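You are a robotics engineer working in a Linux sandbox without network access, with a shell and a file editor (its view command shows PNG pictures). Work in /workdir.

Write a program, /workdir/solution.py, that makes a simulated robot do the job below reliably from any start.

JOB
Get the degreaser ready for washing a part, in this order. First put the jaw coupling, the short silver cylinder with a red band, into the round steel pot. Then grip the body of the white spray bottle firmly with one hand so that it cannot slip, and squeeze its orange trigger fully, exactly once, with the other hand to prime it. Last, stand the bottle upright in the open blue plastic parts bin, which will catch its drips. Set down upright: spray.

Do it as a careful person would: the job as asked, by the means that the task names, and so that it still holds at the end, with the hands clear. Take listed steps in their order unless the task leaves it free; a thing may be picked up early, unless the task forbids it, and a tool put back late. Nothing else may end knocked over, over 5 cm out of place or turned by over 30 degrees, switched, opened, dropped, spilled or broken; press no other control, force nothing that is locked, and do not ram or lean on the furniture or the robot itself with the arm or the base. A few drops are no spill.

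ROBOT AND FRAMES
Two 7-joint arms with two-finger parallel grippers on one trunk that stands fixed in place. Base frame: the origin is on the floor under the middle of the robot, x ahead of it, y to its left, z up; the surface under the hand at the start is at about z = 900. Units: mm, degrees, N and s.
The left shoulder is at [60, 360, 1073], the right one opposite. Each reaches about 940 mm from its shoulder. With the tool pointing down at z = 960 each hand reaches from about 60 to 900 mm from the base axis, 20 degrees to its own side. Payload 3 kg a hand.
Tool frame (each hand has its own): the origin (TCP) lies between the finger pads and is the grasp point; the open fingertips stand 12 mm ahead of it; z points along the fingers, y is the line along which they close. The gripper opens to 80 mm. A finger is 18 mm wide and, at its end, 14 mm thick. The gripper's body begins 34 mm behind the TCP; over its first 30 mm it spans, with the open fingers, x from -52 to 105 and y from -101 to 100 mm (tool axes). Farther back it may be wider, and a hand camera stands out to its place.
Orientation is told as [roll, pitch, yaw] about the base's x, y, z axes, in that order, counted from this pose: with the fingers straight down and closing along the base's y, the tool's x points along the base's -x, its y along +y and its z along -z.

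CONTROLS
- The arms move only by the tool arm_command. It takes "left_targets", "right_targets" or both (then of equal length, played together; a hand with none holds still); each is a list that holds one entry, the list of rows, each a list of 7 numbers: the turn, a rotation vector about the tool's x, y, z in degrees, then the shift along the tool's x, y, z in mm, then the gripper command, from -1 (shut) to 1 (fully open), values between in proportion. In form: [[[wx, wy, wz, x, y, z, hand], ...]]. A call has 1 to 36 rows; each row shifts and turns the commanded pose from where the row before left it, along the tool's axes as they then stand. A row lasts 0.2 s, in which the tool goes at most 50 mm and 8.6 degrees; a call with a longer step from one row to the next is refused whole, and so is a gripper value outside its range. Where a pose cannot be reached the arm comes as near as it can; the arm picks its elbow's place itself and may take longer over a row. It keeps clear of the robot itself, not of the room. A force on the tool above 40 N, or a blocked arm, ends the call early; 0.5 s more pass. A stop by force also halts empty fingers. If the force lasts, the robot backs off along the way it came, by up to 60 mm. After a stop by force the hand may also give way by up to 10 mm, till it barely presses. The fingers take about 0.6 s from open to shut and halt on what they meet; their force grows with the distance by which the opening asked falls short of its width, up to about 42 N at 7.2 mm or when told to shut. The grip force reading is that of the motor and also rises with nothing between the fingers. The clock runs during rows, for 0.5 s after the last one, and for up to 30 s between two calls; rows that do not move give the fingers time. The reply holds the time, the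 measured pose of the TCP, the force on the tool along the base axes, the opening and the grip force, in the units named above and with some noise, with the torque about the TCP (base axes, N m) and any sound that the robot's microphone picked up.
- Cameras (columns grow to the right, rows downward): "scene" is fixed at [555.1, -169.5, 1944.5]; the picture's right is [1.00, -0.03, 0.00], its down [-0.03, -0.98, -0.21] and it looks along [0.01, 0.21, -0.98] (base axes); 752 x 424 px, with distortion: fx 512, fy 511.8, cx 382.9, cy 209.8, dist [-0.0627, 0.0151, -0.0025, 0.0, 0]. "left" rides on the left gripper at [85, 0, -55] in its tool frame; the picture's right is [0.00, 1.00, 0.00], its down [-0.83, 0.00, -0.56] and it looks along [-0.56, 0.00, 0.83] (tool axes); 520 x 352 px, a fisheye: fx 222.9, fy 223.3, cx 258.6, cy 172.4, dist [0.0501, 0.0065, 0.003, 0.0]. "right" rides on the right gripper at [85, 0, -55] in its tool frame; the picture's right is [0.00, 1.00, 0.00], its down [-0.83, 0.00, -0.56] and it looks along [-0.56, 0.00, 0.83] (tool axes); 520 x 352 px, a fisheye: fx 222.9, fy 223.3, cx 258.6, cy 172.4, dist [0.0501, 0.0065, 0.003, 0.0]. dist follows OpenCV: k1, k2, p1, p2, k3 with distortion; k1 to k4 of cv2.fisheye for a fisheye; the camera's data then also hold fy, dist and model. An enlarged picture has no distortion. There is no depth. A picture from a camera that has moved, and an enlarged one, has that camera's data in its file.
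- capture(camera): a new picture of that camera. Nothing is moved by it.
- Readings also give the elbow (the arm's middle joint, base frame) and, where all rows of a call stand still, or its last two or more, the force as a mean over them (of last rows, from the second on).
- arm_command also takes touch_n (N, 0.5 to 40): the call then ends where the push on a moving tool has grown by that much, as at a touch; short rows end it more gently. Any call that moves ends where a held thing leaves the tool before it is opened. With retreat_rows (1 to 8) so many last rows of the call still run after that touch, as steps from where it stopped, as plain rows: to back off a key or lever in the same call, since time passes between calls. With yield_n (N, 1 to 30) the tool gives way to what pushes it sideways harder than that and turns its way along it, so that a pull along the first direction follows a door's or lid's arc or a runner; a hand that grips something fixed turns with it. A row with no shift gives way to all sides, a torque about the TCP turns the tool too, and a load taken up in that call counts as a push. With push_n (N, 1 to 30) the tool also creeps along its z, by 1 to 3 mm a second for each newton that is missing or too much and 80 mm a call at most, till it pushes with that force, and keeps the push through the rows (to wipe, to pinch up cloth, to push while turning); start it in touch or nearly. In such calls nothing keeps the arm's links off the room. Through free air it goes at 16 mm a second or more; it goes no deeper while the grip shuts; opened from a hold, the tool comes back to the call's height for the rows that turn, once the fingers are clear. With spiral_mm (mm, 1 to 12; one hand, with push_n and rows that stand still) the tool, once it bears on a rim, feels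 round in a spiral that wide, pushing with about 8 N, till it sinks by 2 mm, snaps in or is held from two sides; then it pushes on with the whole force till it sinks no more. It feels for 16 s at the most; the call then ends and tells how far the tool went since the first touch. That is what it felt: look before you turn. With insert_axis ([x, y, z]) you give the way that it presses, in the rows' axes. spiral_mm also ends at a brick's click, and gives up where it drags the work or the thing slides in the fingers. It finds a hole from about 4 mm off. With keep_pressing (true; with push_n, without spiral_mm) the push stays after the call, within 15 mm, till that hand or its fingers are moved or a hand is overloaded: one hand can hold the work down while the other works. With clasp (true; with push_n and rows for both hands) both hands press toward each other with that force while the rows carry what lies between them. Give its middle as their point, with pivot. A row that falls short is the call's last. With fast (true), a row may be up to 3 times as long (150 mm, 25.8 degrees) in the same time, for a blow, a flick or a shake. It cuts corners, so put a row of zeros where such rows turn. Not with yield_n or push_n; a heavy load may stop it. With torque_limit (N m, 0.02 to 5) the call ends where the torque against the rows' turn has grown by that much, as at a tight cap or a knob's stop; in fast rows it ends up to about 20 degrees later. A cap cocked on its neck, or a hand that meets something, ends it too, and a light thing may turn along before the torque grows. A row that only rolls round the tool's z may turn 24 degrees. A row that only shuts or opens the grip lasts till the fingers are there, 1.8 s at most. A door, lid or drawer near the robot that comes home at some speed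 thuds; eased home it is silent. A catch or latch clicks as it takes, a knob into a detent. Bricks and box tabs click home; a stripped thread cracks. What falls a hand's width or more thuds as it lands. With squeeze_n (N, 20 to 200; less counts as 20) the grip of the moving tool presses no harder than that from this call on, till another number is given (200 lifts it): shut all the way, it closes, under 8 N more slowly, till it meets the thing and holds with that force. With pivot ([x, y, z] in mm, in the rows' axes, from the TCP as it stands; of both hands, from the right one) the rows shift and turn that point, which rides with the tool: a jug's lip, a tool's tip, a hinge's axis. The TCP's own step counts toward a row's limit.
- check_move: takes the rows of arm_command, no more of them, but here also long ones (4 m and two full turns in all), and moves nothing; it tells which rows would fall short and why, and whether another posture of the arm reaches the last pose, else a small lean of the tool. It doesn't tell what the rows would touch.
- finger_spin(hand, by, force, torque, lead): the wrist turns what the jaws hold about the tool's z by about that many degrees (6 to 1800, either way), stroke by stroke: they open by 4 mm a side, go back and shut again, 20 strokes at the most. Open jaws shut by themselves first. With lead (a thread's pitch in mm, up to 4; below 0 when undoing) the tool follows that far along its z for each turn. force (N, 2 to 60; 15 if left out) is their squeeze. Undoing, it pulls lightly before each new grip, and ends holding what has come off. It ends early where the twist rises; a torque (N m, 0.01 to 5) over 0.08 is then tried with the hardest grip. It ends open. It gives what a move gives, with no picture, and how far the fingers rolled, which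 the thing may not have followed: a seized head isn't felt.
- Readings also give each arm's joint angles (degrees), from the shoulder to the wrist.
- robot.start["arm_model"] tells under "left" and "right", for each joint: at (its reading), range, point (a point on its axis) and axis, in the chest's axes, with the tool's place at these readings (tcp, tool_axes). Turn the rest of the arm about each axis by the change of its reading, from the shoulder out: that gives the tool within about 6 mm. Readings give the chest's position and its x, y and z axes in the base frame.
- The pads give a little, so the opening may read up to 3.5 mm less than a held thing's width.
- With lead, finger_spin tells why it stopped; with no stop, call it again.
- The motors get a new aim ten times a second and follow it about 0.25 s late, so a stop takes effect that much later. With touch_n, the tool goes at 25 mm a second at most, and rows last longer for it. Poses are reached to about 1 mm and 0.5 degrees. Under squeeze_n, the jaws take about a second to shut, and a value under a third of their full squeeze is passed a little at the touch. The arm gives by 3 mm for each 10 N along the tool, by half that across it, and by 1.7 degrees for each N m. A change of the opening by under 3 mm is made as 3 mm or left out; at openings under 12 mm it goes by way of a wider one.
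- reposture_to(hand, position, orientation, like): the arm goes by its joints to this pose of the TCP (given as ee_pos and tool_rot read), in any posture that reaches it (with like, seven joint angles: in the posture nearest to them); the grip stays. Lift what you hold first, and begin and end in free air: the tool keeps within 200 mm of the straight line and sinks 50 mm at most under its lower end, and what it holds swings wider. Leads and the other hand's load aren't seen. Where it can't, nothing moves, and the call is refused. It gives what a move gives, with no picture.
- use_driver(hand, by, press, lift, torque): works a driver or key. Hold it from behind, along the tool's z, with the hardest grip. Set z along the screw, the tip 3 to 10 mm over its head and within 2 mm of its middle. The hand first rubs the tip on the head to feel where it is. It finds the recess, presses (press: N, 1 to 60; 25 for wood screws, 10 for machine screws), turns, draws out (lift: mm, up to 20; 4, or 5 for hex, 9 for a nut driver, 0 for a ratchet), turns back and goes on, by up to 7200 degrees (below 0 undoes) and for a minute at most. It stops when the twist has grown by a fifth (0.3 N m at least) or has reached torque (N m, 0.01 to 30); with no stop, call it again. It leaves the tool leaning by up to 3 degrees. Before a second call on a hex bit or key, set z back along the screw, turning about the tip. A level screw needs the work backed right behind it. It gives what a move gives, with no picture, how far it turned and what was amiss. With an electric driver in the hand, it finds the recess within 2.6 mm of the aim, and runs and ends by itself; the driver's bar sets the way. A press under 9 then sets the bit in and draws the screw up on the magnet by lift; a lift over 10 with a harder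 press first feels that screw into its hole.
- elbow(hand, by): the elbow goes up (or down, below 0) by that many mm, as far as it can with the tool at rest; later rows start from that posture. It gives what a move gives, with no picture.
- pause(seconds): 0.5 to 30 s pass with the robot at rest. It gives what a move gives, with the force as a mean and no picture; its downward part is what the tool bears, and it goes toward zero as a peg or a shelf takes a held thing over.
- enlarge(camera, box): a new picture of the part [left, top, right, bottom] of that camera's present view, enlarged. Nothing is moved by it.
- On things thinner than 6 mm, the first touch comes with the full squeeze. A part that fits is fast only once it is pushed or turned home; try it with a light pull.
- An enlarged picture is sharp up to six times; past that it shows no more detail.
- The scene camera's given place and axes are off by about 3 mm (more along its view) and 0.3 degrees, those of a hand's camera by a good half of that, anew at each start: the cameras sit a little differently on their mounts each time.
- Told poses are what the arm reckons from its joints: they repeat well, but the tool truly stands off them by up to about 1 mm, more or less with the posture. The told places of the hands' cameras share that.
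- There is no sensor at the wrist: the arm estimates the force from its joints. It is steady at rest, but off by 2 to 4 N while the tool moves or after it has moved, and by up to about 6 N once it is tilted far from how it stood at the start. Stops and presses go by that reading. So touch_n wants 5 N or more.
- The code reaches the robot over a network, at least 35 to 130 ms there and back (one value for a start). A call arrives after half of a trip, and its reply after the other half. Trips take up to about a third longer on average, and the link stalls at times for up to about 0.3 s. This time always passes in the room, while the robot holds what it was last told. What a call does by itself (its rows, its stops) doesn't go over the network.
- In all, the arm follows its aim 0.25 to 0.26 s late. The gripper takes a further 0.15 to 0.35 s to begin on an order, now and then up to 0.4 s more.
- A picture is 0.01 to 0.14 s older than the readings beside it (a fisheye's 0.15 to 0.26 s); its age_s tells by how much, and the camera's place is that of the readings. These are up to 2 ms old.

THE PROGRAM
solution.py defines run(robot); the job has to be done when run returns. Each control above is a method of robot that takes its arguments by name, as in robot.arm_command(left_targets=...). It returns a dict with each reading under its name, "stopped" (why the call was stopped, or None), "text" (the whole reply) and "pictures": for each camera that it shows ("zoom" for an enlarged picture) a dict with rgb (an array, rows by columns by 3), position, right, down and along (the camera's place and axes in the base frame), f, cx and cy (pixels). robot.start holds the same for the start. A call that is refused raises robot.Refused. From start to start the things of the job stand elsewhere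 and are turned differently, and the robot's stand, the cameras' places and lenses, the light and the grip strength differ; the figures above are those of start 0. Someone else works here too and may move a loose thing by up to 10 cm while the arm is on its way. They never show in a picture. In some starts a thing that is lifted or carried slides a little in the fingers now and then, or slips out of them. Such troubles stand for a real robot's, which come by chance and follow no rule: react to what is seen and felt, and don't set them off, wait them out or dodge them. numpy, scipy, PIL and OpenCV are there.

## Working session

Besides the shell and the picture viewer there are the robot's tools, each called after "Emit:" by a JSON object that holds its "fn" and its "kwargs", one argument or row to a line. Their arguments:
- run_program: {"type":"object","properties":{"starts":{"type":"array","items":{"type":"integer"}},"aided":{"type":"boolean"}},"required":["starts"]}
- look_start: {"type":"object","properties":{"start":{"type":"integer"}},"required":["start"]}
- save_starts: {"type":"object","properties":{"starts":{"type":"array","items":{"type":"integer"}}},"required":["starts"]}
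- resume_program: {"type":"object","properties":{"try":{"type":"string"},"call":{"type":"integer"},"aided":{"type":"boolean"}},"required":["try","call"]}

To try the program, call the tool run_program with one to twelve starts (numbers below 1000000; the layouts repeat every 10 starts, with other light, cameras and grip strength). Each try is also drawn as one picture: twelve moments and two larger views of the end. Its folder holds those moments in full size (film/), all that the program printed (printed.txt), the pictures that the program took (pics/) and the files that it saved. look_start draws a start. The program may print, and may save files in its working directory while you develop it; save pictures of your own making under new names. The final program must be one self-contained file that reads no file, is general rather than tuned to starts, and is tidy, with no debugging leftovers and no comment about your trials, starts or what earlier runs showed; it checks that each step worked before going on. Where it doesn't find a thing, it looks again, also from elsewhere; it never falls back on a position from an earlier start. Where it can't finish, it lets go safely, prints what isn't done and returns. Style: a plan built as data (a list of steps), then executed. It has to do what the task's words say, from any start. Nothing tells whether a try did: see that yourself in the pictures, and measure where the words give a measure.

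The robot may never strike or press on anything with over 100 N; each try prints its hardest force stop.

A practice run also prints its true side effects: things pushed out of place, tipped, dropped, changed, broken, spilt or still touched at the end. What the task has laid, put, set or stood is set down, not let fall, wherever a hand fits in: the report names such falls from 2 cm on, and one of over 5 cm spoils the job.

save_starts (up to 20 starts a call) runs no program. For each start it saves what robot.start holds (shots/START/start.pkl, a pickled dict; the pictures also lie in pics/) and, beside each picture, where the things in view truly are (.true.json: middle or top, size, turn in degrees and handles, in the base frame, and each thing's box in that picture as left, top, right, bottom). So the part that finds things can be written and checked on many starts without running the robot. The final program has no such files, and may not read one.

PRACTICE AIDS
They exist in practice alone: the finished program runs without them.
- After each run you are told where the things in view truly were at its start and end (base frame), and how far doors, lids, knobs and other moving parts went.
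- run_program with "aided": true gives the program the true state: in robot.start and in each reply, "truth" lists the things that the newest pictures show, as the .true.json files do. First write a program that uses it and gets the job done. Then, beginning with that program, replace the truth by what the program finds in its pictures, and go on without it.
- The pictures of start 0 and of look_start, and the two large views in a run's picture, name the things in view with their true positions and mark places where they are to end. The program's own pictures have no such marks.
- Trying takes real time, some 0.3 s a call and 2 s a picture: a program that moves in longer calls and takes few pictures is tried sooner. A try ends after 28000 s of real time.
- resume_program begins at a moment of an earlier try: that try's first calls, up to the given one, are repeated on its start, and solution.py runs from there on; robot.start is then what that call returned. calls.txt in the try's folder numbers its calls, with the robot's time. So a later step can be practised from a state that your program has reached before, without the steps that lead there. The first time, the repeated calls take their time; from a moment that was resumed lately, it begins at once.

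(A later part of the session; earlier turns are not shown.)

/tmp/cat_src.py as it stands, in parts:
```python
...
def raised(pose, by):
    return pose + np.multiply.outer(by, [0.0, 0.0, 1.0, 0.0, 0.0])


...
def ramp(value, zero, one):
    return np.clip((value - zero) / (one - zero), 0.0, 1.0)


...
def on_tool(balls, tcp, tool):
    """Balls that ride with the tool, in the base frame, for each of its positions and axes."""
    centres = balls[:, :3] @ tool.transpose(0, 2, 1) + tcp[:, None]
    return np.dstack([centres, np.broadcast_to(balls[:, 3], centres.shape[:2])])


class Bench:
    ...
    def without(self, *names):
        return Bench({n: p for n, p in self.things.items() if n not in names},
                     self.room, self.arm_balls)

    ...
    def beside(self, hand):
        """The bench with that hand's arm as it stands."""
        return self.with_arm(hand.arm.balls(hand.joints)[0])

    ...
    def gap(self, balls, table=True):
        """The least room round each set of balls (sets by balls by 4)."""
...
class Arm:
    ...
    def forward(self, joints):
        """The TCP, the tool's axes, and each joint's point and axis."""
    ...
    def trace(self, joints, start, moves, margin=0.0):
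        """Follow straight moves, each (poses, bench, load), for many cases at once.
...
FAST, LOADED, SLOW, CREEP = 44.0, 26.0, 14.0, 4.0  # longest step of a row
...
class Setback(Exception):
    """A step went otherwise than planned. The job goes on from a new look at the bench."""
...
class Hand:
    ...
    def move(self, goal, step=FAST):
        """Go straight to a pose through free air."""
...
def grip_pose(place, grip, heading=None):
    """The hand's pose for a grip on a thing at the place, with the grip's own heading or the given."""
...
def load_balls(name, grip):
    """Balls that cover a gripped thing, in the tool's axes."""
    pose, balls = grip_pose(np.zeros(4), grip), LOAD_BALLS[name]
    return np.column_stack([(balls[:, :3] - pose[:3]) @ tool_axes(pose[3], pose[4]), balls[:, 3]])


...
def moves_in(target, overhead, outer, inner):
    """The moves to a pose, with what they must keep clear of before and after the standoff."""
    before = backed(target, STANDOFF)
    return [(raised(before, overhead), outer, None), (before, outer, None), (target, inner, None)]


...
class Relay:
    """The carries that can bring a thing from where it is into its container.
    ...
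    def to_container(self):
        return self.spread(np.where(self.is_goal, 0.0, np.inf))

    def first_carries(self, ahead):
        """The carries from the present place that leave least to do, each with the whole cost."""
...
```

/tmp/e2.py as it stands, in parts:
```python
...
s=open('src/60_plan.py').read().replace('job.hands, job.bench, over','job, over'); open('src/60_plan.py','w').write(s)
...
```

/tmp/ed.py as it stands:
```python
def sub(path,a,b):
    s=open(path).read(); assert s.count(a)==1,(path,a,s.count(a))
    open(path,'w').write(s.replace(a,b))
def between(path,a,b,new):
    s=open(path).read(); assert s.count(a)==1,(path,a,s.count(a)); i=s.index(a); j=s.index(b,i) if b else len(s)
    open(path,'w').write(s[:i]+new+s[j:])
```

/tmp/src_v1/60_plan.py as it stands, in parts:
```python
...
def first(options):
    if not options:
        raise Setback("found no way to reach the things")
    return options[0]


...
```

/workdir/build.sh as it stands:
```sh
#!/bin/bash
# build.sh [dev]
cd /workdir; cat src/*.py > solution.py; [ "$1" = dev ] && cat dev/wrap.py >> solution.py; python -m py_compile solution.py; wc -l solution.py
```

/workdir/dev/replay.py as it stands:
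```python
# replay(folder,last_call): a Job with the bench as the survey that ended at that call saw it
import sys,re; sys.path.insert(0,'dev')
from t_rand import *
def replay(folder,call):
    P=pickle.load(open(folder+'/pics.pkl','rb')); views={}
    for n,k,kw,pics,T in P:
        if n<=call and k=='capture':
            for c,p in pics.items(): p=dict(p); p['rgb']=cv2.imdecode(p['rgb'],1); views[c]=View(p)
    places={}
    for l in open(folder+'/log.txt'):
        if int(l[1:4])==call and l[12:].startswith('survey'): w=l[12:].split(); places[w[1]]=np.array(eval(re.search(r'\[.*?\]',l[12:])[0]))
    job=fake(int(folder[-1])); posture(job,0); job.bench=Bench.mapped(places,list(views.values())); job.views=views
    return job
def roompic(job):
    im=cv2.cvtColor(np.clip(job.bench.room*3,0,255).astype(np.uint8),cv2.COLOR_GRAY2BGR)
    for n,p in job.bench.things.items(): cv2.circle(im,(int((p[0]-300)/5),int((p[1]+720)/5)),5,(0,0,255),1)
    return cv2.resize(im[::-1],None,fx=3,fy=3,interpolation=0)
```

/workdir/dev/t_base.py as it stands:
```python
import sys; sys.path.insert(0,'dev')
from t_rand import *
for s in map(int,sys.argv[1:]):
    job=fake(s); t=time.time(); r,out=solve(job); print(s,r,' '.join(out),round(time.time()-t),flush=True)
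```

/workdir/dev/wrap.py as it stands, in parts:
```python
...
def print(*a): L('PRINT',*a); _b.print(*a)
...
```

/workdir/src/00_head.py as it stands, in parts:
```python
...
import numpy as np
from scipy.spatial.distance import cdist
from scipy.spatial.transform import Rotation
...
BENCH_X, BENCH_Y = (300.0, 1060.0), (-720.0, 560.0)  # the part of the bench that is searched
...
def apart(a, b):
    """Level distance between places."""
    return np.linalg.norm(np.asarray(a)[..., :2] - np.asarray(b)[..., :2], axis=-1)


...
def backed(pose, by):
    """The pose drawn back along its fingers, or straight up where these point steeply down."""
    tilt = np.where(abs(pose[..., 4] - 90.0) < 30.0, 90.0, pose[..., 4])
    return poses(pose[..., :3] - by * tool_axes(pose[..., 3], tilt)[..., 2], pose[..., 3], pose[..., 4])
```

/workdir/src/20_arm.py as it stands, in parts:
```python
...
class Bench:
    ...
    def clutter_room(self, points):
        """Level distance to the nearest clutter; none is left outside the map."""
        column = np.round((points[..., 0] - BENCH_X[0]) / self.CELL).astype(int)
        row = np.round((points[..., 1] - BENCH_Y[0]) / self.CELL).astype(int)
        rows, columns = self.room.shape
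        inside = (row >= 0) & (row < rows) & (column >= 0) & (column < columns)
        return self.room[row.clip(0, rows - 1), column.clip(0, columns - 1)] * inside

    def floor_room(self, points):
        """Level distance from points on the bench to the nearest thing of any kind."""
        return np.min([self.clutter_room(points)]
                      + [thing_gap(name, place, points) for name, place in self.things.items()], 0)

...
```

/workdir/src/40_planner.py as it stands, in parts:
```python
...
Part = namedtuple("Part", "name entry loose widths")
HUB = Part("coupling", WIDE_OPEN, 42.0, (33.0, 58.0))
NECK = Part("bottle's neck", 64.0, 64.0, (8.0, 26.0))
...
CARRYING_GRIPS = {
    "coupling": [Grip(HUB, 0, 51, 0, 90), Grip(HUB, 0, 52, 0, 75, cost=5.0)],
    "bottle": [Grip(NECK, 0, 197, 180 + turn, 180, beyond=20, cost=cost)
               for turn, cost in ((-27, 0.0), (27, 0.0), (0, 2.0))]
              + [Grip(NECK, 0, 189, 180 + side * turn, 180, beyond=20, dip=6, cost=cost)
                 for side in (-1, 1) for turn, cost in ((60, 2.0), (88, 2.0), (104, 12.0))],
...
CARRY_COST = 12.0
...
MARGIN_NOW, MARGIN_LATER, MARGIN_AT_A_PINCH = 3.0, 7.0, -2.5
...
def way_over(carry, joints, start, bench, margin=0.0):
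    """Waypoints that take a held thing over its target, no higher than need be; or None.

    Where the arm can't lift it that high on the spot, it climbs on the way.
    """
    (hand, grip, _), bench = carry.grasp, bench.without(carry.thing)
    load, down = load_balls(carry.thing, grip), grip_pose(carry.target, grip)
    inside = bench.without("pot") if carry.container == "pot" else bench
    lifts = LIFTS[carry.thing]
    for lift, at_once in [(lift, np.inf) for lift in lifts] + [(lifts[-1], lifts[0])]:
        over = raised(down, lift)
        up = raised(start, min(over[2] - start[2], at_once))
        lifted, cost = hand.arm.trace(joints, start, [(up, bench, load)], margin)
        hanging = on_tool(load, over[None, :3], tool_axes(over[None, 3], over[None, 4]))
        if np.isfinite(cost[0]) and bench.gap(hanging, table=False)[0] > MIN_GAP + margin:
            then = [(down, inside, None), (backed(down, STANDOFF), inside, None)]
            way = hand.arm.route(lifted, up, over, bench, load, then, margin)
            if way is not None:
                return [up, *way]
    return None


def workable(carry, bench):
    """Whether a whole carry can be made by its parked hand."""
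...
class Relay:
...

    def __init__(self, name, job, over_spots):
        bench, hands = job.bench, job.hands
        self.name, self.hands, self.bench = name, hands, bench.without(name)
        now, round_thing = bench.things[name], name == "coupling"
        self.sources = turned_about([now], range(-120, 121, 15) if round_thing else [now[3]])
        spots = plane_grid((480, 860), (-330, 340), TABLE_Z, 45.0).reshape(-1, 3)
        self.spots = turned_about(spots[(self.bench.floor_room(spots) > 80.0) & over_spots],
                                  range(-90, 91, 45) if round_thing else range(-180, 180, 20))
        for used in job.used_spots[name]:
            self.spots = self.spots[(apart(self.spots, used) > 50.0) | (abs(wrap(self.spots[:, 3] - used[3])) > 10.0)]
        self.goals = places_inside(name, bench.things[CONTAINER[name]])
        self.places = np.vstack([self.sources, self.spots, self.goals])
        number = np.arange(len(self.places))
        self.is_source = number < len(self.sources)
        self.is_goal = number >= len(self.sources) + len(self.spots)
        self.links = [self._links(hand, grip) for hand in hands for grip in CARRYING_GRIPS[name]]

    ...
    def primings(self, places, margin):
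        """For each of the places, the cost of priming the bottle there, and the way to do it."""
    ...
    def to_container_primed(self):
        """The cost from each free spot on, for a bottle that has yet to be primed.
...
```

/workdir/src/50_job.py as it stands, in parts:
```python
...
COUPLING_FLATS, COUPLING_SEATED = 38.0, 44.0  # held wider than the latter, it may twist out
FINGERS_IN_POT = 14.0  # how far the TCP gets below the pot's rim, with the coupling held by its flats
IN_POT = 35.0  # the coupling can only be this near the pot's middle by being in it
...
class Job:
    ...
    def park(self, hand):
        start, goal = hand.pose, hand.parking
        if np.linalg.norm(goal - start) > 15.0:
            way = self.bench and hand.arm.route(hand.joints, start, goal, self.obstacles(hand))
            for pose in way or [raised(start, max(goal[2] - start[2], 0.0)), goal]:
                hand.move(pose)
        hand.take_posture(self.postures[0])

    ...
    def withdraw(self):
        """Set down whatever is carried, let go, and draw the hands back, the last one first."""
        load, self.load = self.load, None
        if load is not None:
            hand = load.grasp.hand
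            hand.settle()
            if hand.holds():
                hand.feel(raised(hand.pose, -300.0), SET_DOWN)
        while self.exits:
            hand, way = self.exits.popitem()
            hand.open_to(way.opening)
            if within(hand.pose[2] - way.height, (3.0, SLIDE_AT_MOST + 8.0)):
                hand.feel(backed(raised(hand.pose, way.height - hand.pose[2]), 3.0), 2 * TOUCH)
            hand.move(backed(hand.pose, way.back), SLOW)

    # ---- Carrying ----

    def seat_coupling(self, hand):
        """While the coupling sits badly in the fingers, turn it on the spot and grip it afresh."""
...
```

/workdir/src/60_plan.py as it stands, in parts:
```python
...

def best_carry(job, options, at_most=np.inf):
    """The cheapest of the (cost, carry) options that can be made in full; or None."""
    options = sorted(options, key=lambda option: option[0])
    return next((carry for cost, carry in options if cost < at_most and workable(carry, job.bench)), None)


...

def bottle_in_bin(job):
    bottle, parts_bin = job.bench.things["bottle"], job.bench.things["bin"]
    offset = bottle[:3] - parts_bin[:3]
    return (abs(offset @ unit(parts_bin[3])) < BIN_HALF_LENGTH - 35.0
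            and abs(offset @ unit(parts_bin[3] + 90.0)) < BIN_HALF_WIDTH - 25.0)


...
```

View /tmp/a.png

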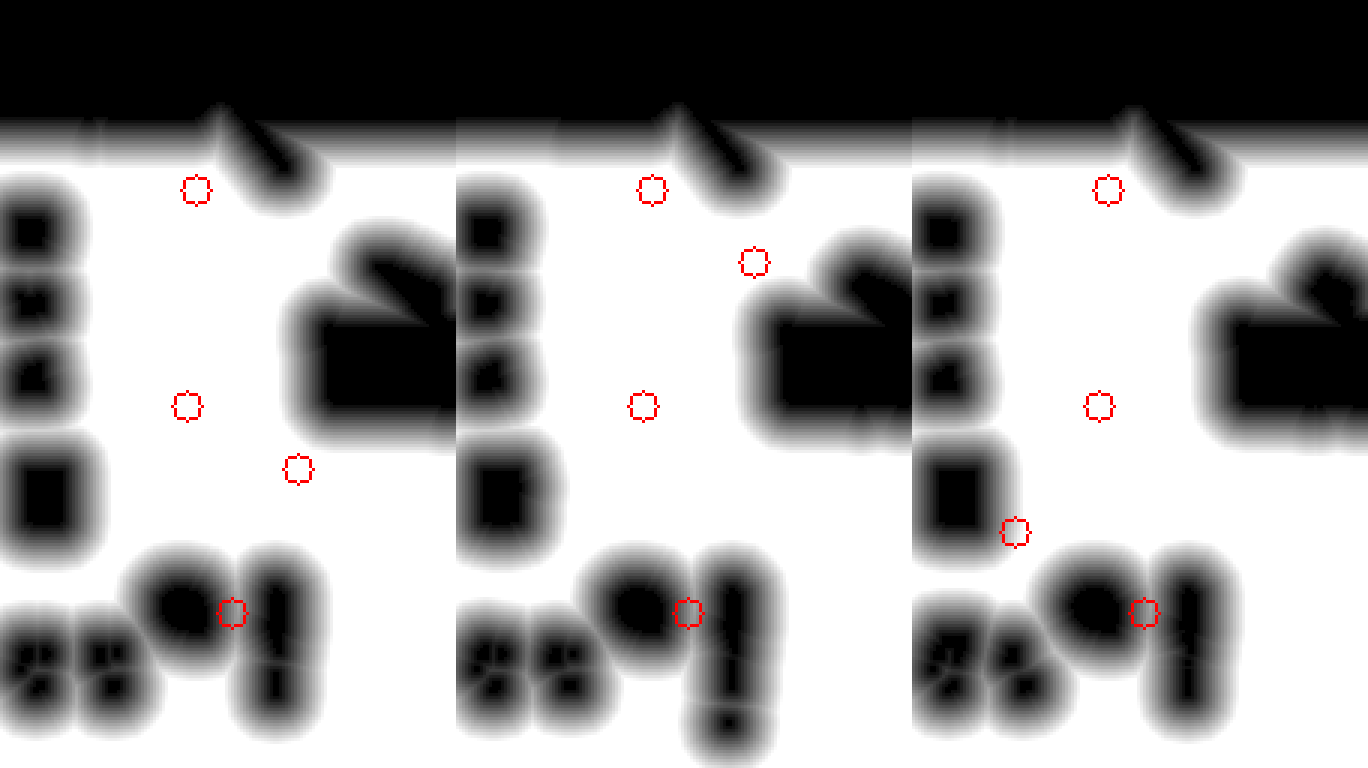

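```bash
cd /workdir; cat > /tmp/f.py <<'EOF'
import sys; sys.path.insert(0,'dev')
from replay import *
job=replay('runs/027_start61',11)
r=Relay('coupling',job,False)
for c,k in sorted(r.first_carries(r.to_container()),key=lambda o:o[0])[:6:3]:
    hand,grip,over=k.grasp; t=grip_pose(k.source,grip); b=job.bench.beside(hand.other)
    j,cost=hand.arm.trace(hand.joints,hand.pose,moves_in(t,over,b,b.without('coupling'))); b=b.without('coupling')
    load=load_balls('coupling',grip); up=raised(t,111.)
    print(cost,hand.arm.trace(j,t,[(up,b,load)],3.)[1],hand.arm.trace(j,t,[(up,b,None)],3.)[1])
    jj=j
    for z in (0,5,10,20,30,50):
        jj,_=hand.arm.trace(j,t,[(raised(t,z+.01),b,None)]); s=hand.arm.forward(jj); print(z,b.gap(on_tool(load,*s[:2]),table=False),s[0].round(1))
EOF
python /tmp/f.py
```

```text
[3.21341902] [inf] [0.49974226]
0 [16.] [[ 688. -465.  954.]]
5 [16.] [[ 688. -465.  959.]]
10 [16.] [[ 688. -465.  964.]]
20 [16.01019968] [[ 688. -465.  974.]]
30 [17.1978376] [[ 688. -465.  984.]]
50 [24.83523373] [[ 688. -465. 1004.]]
[3.63494415] [inf] [0.51955573]
0 [16.] [[ 687.2 -465.   954.9]]
5 [16.] [[ 687.2 -465.   959.9]]
10 [16.] [[ 687.2 -465.   964.9]]
20 [16.01019979] [[ 687.2 -465.   974.9]]
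30 [17.19783944] [[ 687.2 -465.   984.9]]
50 [24.83522271] [[ 687.2 -465.  1004.9]]
```

```bash
cd /workdir; cat > /tmp/e4.py <<'EOF'
exec(open('/tmp/ed.py').read())
between('src/20_arm.py','''        column = np.round((points''','''    def floor_room''','''        rows, columns = points[..., 1] - BENCH_Y[0], points[..., 0] - BENCH_X[0]
        return map_coordinates(self.room, [rows / self.CELL, columns / self.CELL], order=1)

''')
sub('src/00_head.py','from scipy.spatial.distance','from scipy.ndimage import map_coordinates\nfrom scipy.spatial.distance')
sub('src/40_planner.py','hand.arm.trace(joints, start, [(up, bench, load)], margin)','hand.arm.trace(joints, start, [(up, bench, None)], margin)')
sub('src/40_planner.py','''    def __init__(self, name, job, over_spots):
        bench, hands = job.bench, job.hands
        self.name, self.hands, self.bench = name, hands, bench.without(name)
''','''    def __init__(self, name, job, bench, over_spots):
        self.name, self.hands, self.bench = name, job.hands, bench.without(name)
''')
sub('src/40_planner.py','for hand in hands for grip in CARRYING_GRIPS[name]]','for hand in job.hands for grip in CARRYING_GRIPS[name]]')
between('src/60_plan.py','def best_carry','def bottle_in_bin','''def best_carry(bench, options, at_most=np.inf):
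    """The cheapest of the (cost, carry) options that can be made in full; or None."""
    options = sorted(options, key=lambda option: option[0])
    return next((carry for cost, carry in options if cost < at_most and workable(carry, bench)), None)


def carry_to_container(name, job, bench):
    """A carry straight into the container if there is a fair one, else the first of several."""
    for over_spots, at_most in ((False, 3.3 * CARRY_COST), (True, np.inf)):
        relay = Relay(name, job, bench, over_spots)
        carry = best_carry(bench, relay.first_carries(relay.to_container()), at_most)
        if carry is not None:
            return carry
    return None


def next_for_coupling(job):
    """Carry the coupling on; where the bottle is in the way, that is stood aside first."""
    bench = job.bench
    carry = carry_to_container("coupling", job, bench)
    if carry is None and carry_to_container("coupling", job, bench.without("bottle")) is not None:
        relay = Relay("bottle", job, bench, over_spots=True)
        room = np.minimum(*(apart(relay.places, bench.things[name]) for name in ("coupling", "pot")))
        ahead = relay.to_container_primed() + 4 * CARRY_COST * ramp(room, 280.0, 130.0)
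        carry = best_carry(bench, relay.first_carries(ahead))
    return carry


def next_for_priming(job):
    """Prime the bottle where it stands, or first stand it where both hands get at it with ease."""
    if job.squeezed:
        raise Setback("the trigger didn't go fully home, and may not be squeezed again")
    relay = Relay("bottle", job, job.bench, over_spots=False)
    (cost,), (priming,) = relay.primings(relay.sources, MARGIN_NOW)
    if cost < 2.5 * CARRY_COST:
        return priming
    relay = Relay("bottle", job, job.bench, over_spots=True)
    return best_carry(job.bench, relay.first_carries(relay.to_container_primed())) or priming


def next_for_bin(job):
    return carry_to_container("bottle", job, job.bench)


''')
sub('src/50_job.py','''            hand.move(backed(hand.pose, way.back), SLOW)

''','''            hand.move(backed(hand.pose, way.back), SLOW)
            if self.exits:
                self.park(hand)

''')
sub('src/50_job.py','FINGERS_IN_POT = 14.0','FINGERS_IN_POT = 12.0')
EOF
python /tmp/e4.py; sed -i 's/Relay(\([^,]*\),job,/Relay(\1,job,job.bench,/' dev/*.py; export OMP_NUM_THREADS=1 OPENBLAS_NUM_THREADS=1; (python dev/t_base.py 0 1 2 3 4 &  python dev/t_base.py 5 6 7 8 9; wait)
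cat > /tmp/f.py <<'EOF'
import sys; sys.path.insert(0,'dev')
from replay import *
job=replay('runs/027_start61',11); print(say(next_for_coupling(job)))
EOF
python /tmp/f.py
```

```text
5 OK rc> P r-27 l-27> 19
0 OK rc> l104 P l88> 20
6 OK rc> l-88 P r27> 26
1 OK rc> r-27 P l27> 27
2 OK lc> P r-27> 2
7 OK l-27 rc> P l27> 23
8 OK lc> P r-27 l-27> 15
3 OK rc> r-88 l27 P l27> 46
9 OK rc> r60 P r27> 23
4 OK rc> r-27 P l88> 28
carry coupling right coupling turn 0 tilt 90 over 150 [ 688. -465.  900.    0.] -> [ 614. -116.  906.   30.] pot
```

```bash
cd /workdir; ./build.sh dev; grep -l "not found" runs/*/printed.txt; grep -E "coupling.*tilt ([1-9][0-9]|[5-9])" runs/*/log.txt | cut -c1-160 | head; python dev/slips.py 01 02 | grep -oE "coup0/[0-9]+>[a-zA-Z]+\[w[0-9.]+[^]]*OUT[^]]*\]" | sed 's/.*\[//' | tr '\n' ' '; python dev/slips.py 01 02 | grep -oE "coup0/[0-9]+>" | wc -l
```

```text
1563 solution.py
runs/010_start6/printed.txt
runs/016_start22/printed.txt
runs/016_start26/printed.txt
runs/016_start34/printed.txt
runs/016_start39/printed.txt
runs/011_start0/log.txt:[ 10    10] CARRY coupling right coupling turn 0 tilt 90 over 0 [772.0, -231.0, 900.0, 15.0] -> [574.0, 47.0, 906.0, 45.0] pot
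runs/011_start1/log.txt:[ 11    10] CARRY coupling right coupling turn 0 tilt 90 over 150 [687.0, -460.0, 900.0, 0.0] -> [616.0, -110.0, 906.0, 30.0] pot
runs/011_start13/log.txt:[ 10     8] CARRY coupling right coupling turn 0 tilt 90 over 150 [756.0, -223.0, 900.0, 15.0] -> [570.0, 132.0, 906.0, 60.0] pot
runs/011_start16/log.txt:[ 10     9] CARRY coupling right coupling turn 0 tilt 90 over 0 [773.0, -246.0, 900.0, 0.0] -> [524.0, -25.0, 906.0, 30.0] pot
runs/011_start2/log.txt:[ 11     9] CARRY coupling left coupling turn 0 tilt 75 over 0 [701.0, -165.0, 900.0, -30.0] -> [557.0, 320.0, 906.0, 0.0] pot
runs/011_start3/log.txt:[ 10     9] CARRY coupling right coupling turn 0 tilt 90 over 150 [755.0, -224.0, 900.0, 0.0] -> [567.0, 134.0, 906.0, 45.0] pot
runs/011_start4/log.txt:[ 10     8] CARRY coupling right coupling turn 0 tilt 90 over 150 [714.0, -268.0, 900.0, 15.0] -> [632.0, -41.0, 906.0, 30.0] pot
runs/011_start5/log.txt:[ 10     8] CARRY coupling right coupling turn 0 tilt 90 over 150 [631.0, -123.0, 900.0, 45.0] -> [639.0, 32.0, 906.0, 60.0] pot
runs/011_start5/log.txt:[ 34    46] CARRY coupling right coupling turn 0 tilt 75 over 150 [631.0, -123.0, 900.0, 45.0] -> [639.0, 32.0, 906.0, 75.0] pot
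runs/011_start6/log.txt:[ 10     9] CARRY coupling right coupling turn 0 tilt 90 over 0 [770.0, -246.0, 900.0, 0.0] -> [521.0, -22.0, 906.0, 30.0] pot
w37.9 OUT@107 t0] w53.1 OUT@49 t0] w52.0 OUT@110 t0] w38.0 OUT@74 t0] w38.0 OUT@113 t0] w37.9 OUT@61 t0] w51.8 OUT@111 t0] w37.7 OUT@111 t0] w37.7 slid7 OUT@60 t0] w38.5 OUT@111 t0] w37.9 OUT@82 t0] w52.8 OUT@110 t0] w37.8 OUT@57 t0] w38.0 OUT@111 t0] w38.0 OUT@76 t0] w38.0 OUT@53 t0] w37.8 OUT@96 t0] w37.9 OUT@105 t0] w37.9 OUT@58 t0] w37.9 OUT@112 t0] w37.9 OUT@103 t0] w38.0 OUT@48 t0] w37.7 OUT@58 t0] w37.7 OUT@47 t0] w51.1 OUT@-0 t0] w38.4 OUT@47 t0] w37.8 OUT@111 t0] w51.3 OUT@0 t0] w37.8 OUT@0 t0] w37.8 OUT@111 t0] 93
```

```bash
cd /workdir; awk 'length>100 {print FILENAME":"FNR": "length}' src/*.py | wc -l; awk 'length>100 {print FILENAME":"FNR": "length": "$0}' src/*.py; python -m pyflakes --version 2>&1 | head -1
```

```text
40
src/00_head.py:76: 104:     return poses(pose[..., :3] - by * tool_axes(pose[..., 3], tilt)[..., 2], pose[..., 3], pose[..., 4])
src/10_vision.py:5: 101: FAINT, SURE = 0.28, 0.5  # scores of a match that is worth following, and of one that counts as found
src/10_vision.py:38: 101:         return np.average(rgb, 0, woody / np.linalg.norm(grid - self.position, axis=-1).ravel() ** 3)
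src/10_vision.py:217: 101:                 place = max((climb(overlay.gain, start, (12, 12, 0, 10), 2) for start in turned[:5]),
src/10_vision.py:225: 102:         place = max((climb(overlay.gain, place + [0, 0, 0, turn], (6, 6, 0, 6), 4) for turn in turns),
src/10_vision.py:259: 106:         cut = self.eye + plane_grid((-size / 2, size / 2), (-size / 2, size / 2), self.f, 1.0) @ self.axes
src/10_vision.py:375: 102:             matches = [match for match in matches if match[1] > FAINT and apart(match[2], guess) < 30]
src/20_arm.py:84: 106:         """The bench for some of many cases, where a thing or the other arm stands differently in each."""
src/20_arm.py:85: 107:         things = {name: place[chosen] if place.ndim == 3 else place for name, place in self.things.items()}
src/20_arm.py:86: 115:         return Bench(things, self.room, self.arm_balls[chosen] if np.ndim(self.arm_balls) == 3 else self.arm_balls)
src/20_arm.py:137: 101:             turn = turn @ (np.eye(3) + np.sin(angle) * cross + (1 - np.cos(angle)) * (cross @ cross))
src/30_hand.py:34: 105:         self.arm = Arm(start["arm_model"][name], start["chest position"], start["chest axes"], self.side)
src/30_hand.py:124: 107:                     hand=self.name, position=self.parking[:3].tolist(), orientation=[0, 0, 0], like=joints)
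src/40_planner.py:46: 103:     """The hand's pose for a grip on a thing at the place, with the grip's own heading or the given."""
src/40_planner.py:124: 101:     outward = np.degrees(np.arctan2(offset[:, 1], offset[:, 0])) + (180.0 if grip.tilt > 90 else 0.0)
src/40_planner.py:125: 101:     likely = (abs(wrap(targets[:, 3] - outward)) < 110.0) & (np.linalg.norm(offset, axis=1) < 1000.0)
src/40_planner.py:127: 106:     number, overhead = np.tile(np.flatnonzero(likely), len(overheads)), np.repeat(overheads, likely.sum())
src/40_planner.py:128: 104:     outer, inner = bench.with_thing(name, places[:, None]).cases(number), (inner or bench).cases(number)
src/40_planner.py:129: 110:     moves = moves_in(targets[number], overhead, outer, inner) + [(raised(targets[number], lift), inner, None)]
src/40_planner.py:151: 118:             self.spots = self.spots[(apart(self.spots, used) > 50.0) | (abs(wrap(self.spots[:, 3] - used[3])) > 10.0)]
src/40_planner.py:157: 101:         self.links = [self._links(hand, grip) for hand in job.hands for grip in CARRYING_GRIPS[name]]
src/40_planner.py:188: 109:             allowed = self.is_source[served, None] & ~self.is_source[served] & (self.is_goal[served] == last)
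src/40_planner.py:192: 102:                 carry = Carry(self.name, Grasp(hand, grip, overhead[i]), *self.places[served[[i, j]]],
src/40_planner.py:201: 122:             held, overhead, joints, cost = reach(holder, BODY_GRIP, "bottle", places, self.bench.beside(squeezer), margin)
src/40_planner.py:206: 107:                 for i, over, _, more in zip(*reach(squeezer, grip, "bottle", places[held], bench, margin)):
src/40_planner.py:209: 113:                         ways[held[i]] = Prime(Grasp(holder, BODY_GRIP, overhead[i]), Grasp(squeezer, grip, over))
src/50_job.py:5: 102: LOOKOUTS = [(520.0, 200.0, 1330.0, -20.0, 90.0), (640.0, 400.0, 1310.0, 10.0, 90.0)]  # left; mirrored
src/50_job.py:8: 102: FINGERS_IN_POT = 12.0  # how far the TCP gets below the pot's rim, with the coupling held by its flats
src/50_job.py:56: 103:                 sharp.append((zoom, *THINGS[name].measure(zoom, THINGS[name].confirm(zoom, place)[1])))
src/50_job.py:66: 104:         found = {name: identify(name, seen) for name in THINGS if name != "coupling" or not self.potted}
src/50_job.py:76: 102:                     found = {name: matches or identify(name, seen) for name, matches in found.items()}
src/50_job.py:192: 102:         """The carry, with its target turned if need be, and its waypoints from here; or two Nones."""
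src/50_job.py:202: 115:         """Lower a held thing till it touches. Tells whether that was near the goal; if not, it is raised again."""
src/50_job.py:217: 103:         depth = FINGERS_IN_POT - 0.9 * max(hand.width - COUPLING_FLATS, 0.0) - (90.0 - grip.tilt) / 6.0
src/50_job.py:220: 122:                 hand.move(raised(hand.pose, grip_pose(carry.target, grip)[2] + LIFTS["coupling"][0] - hand.pose[2]), SLOW)
src/50_job.py:226: 108:         """Stand the held thing on its target, following a container that is moved. Tells whether it did."""
src/50_job.py:230: 114:                 carry = carry._replace(target=np.append(self.bench.things[carry.container][:2], carry.target[2:]))
src/50_job.py:276: 119:             self.potted = self.track(hand, "pot") and apart(self.bench.things["pot"], self.bench.things[name]) < IN_POT
src/60_plan.py:8: 102:     return next((carry for cost, carry in options if cost < at_most and workable(carry, bench)), None)
src/60_plan.py:27: 101:         room = np.minimum(*(apart(relay.places, bench.things[name]) for name in ("coupling", "pot")))
python3.13: No module named pyflakes
```

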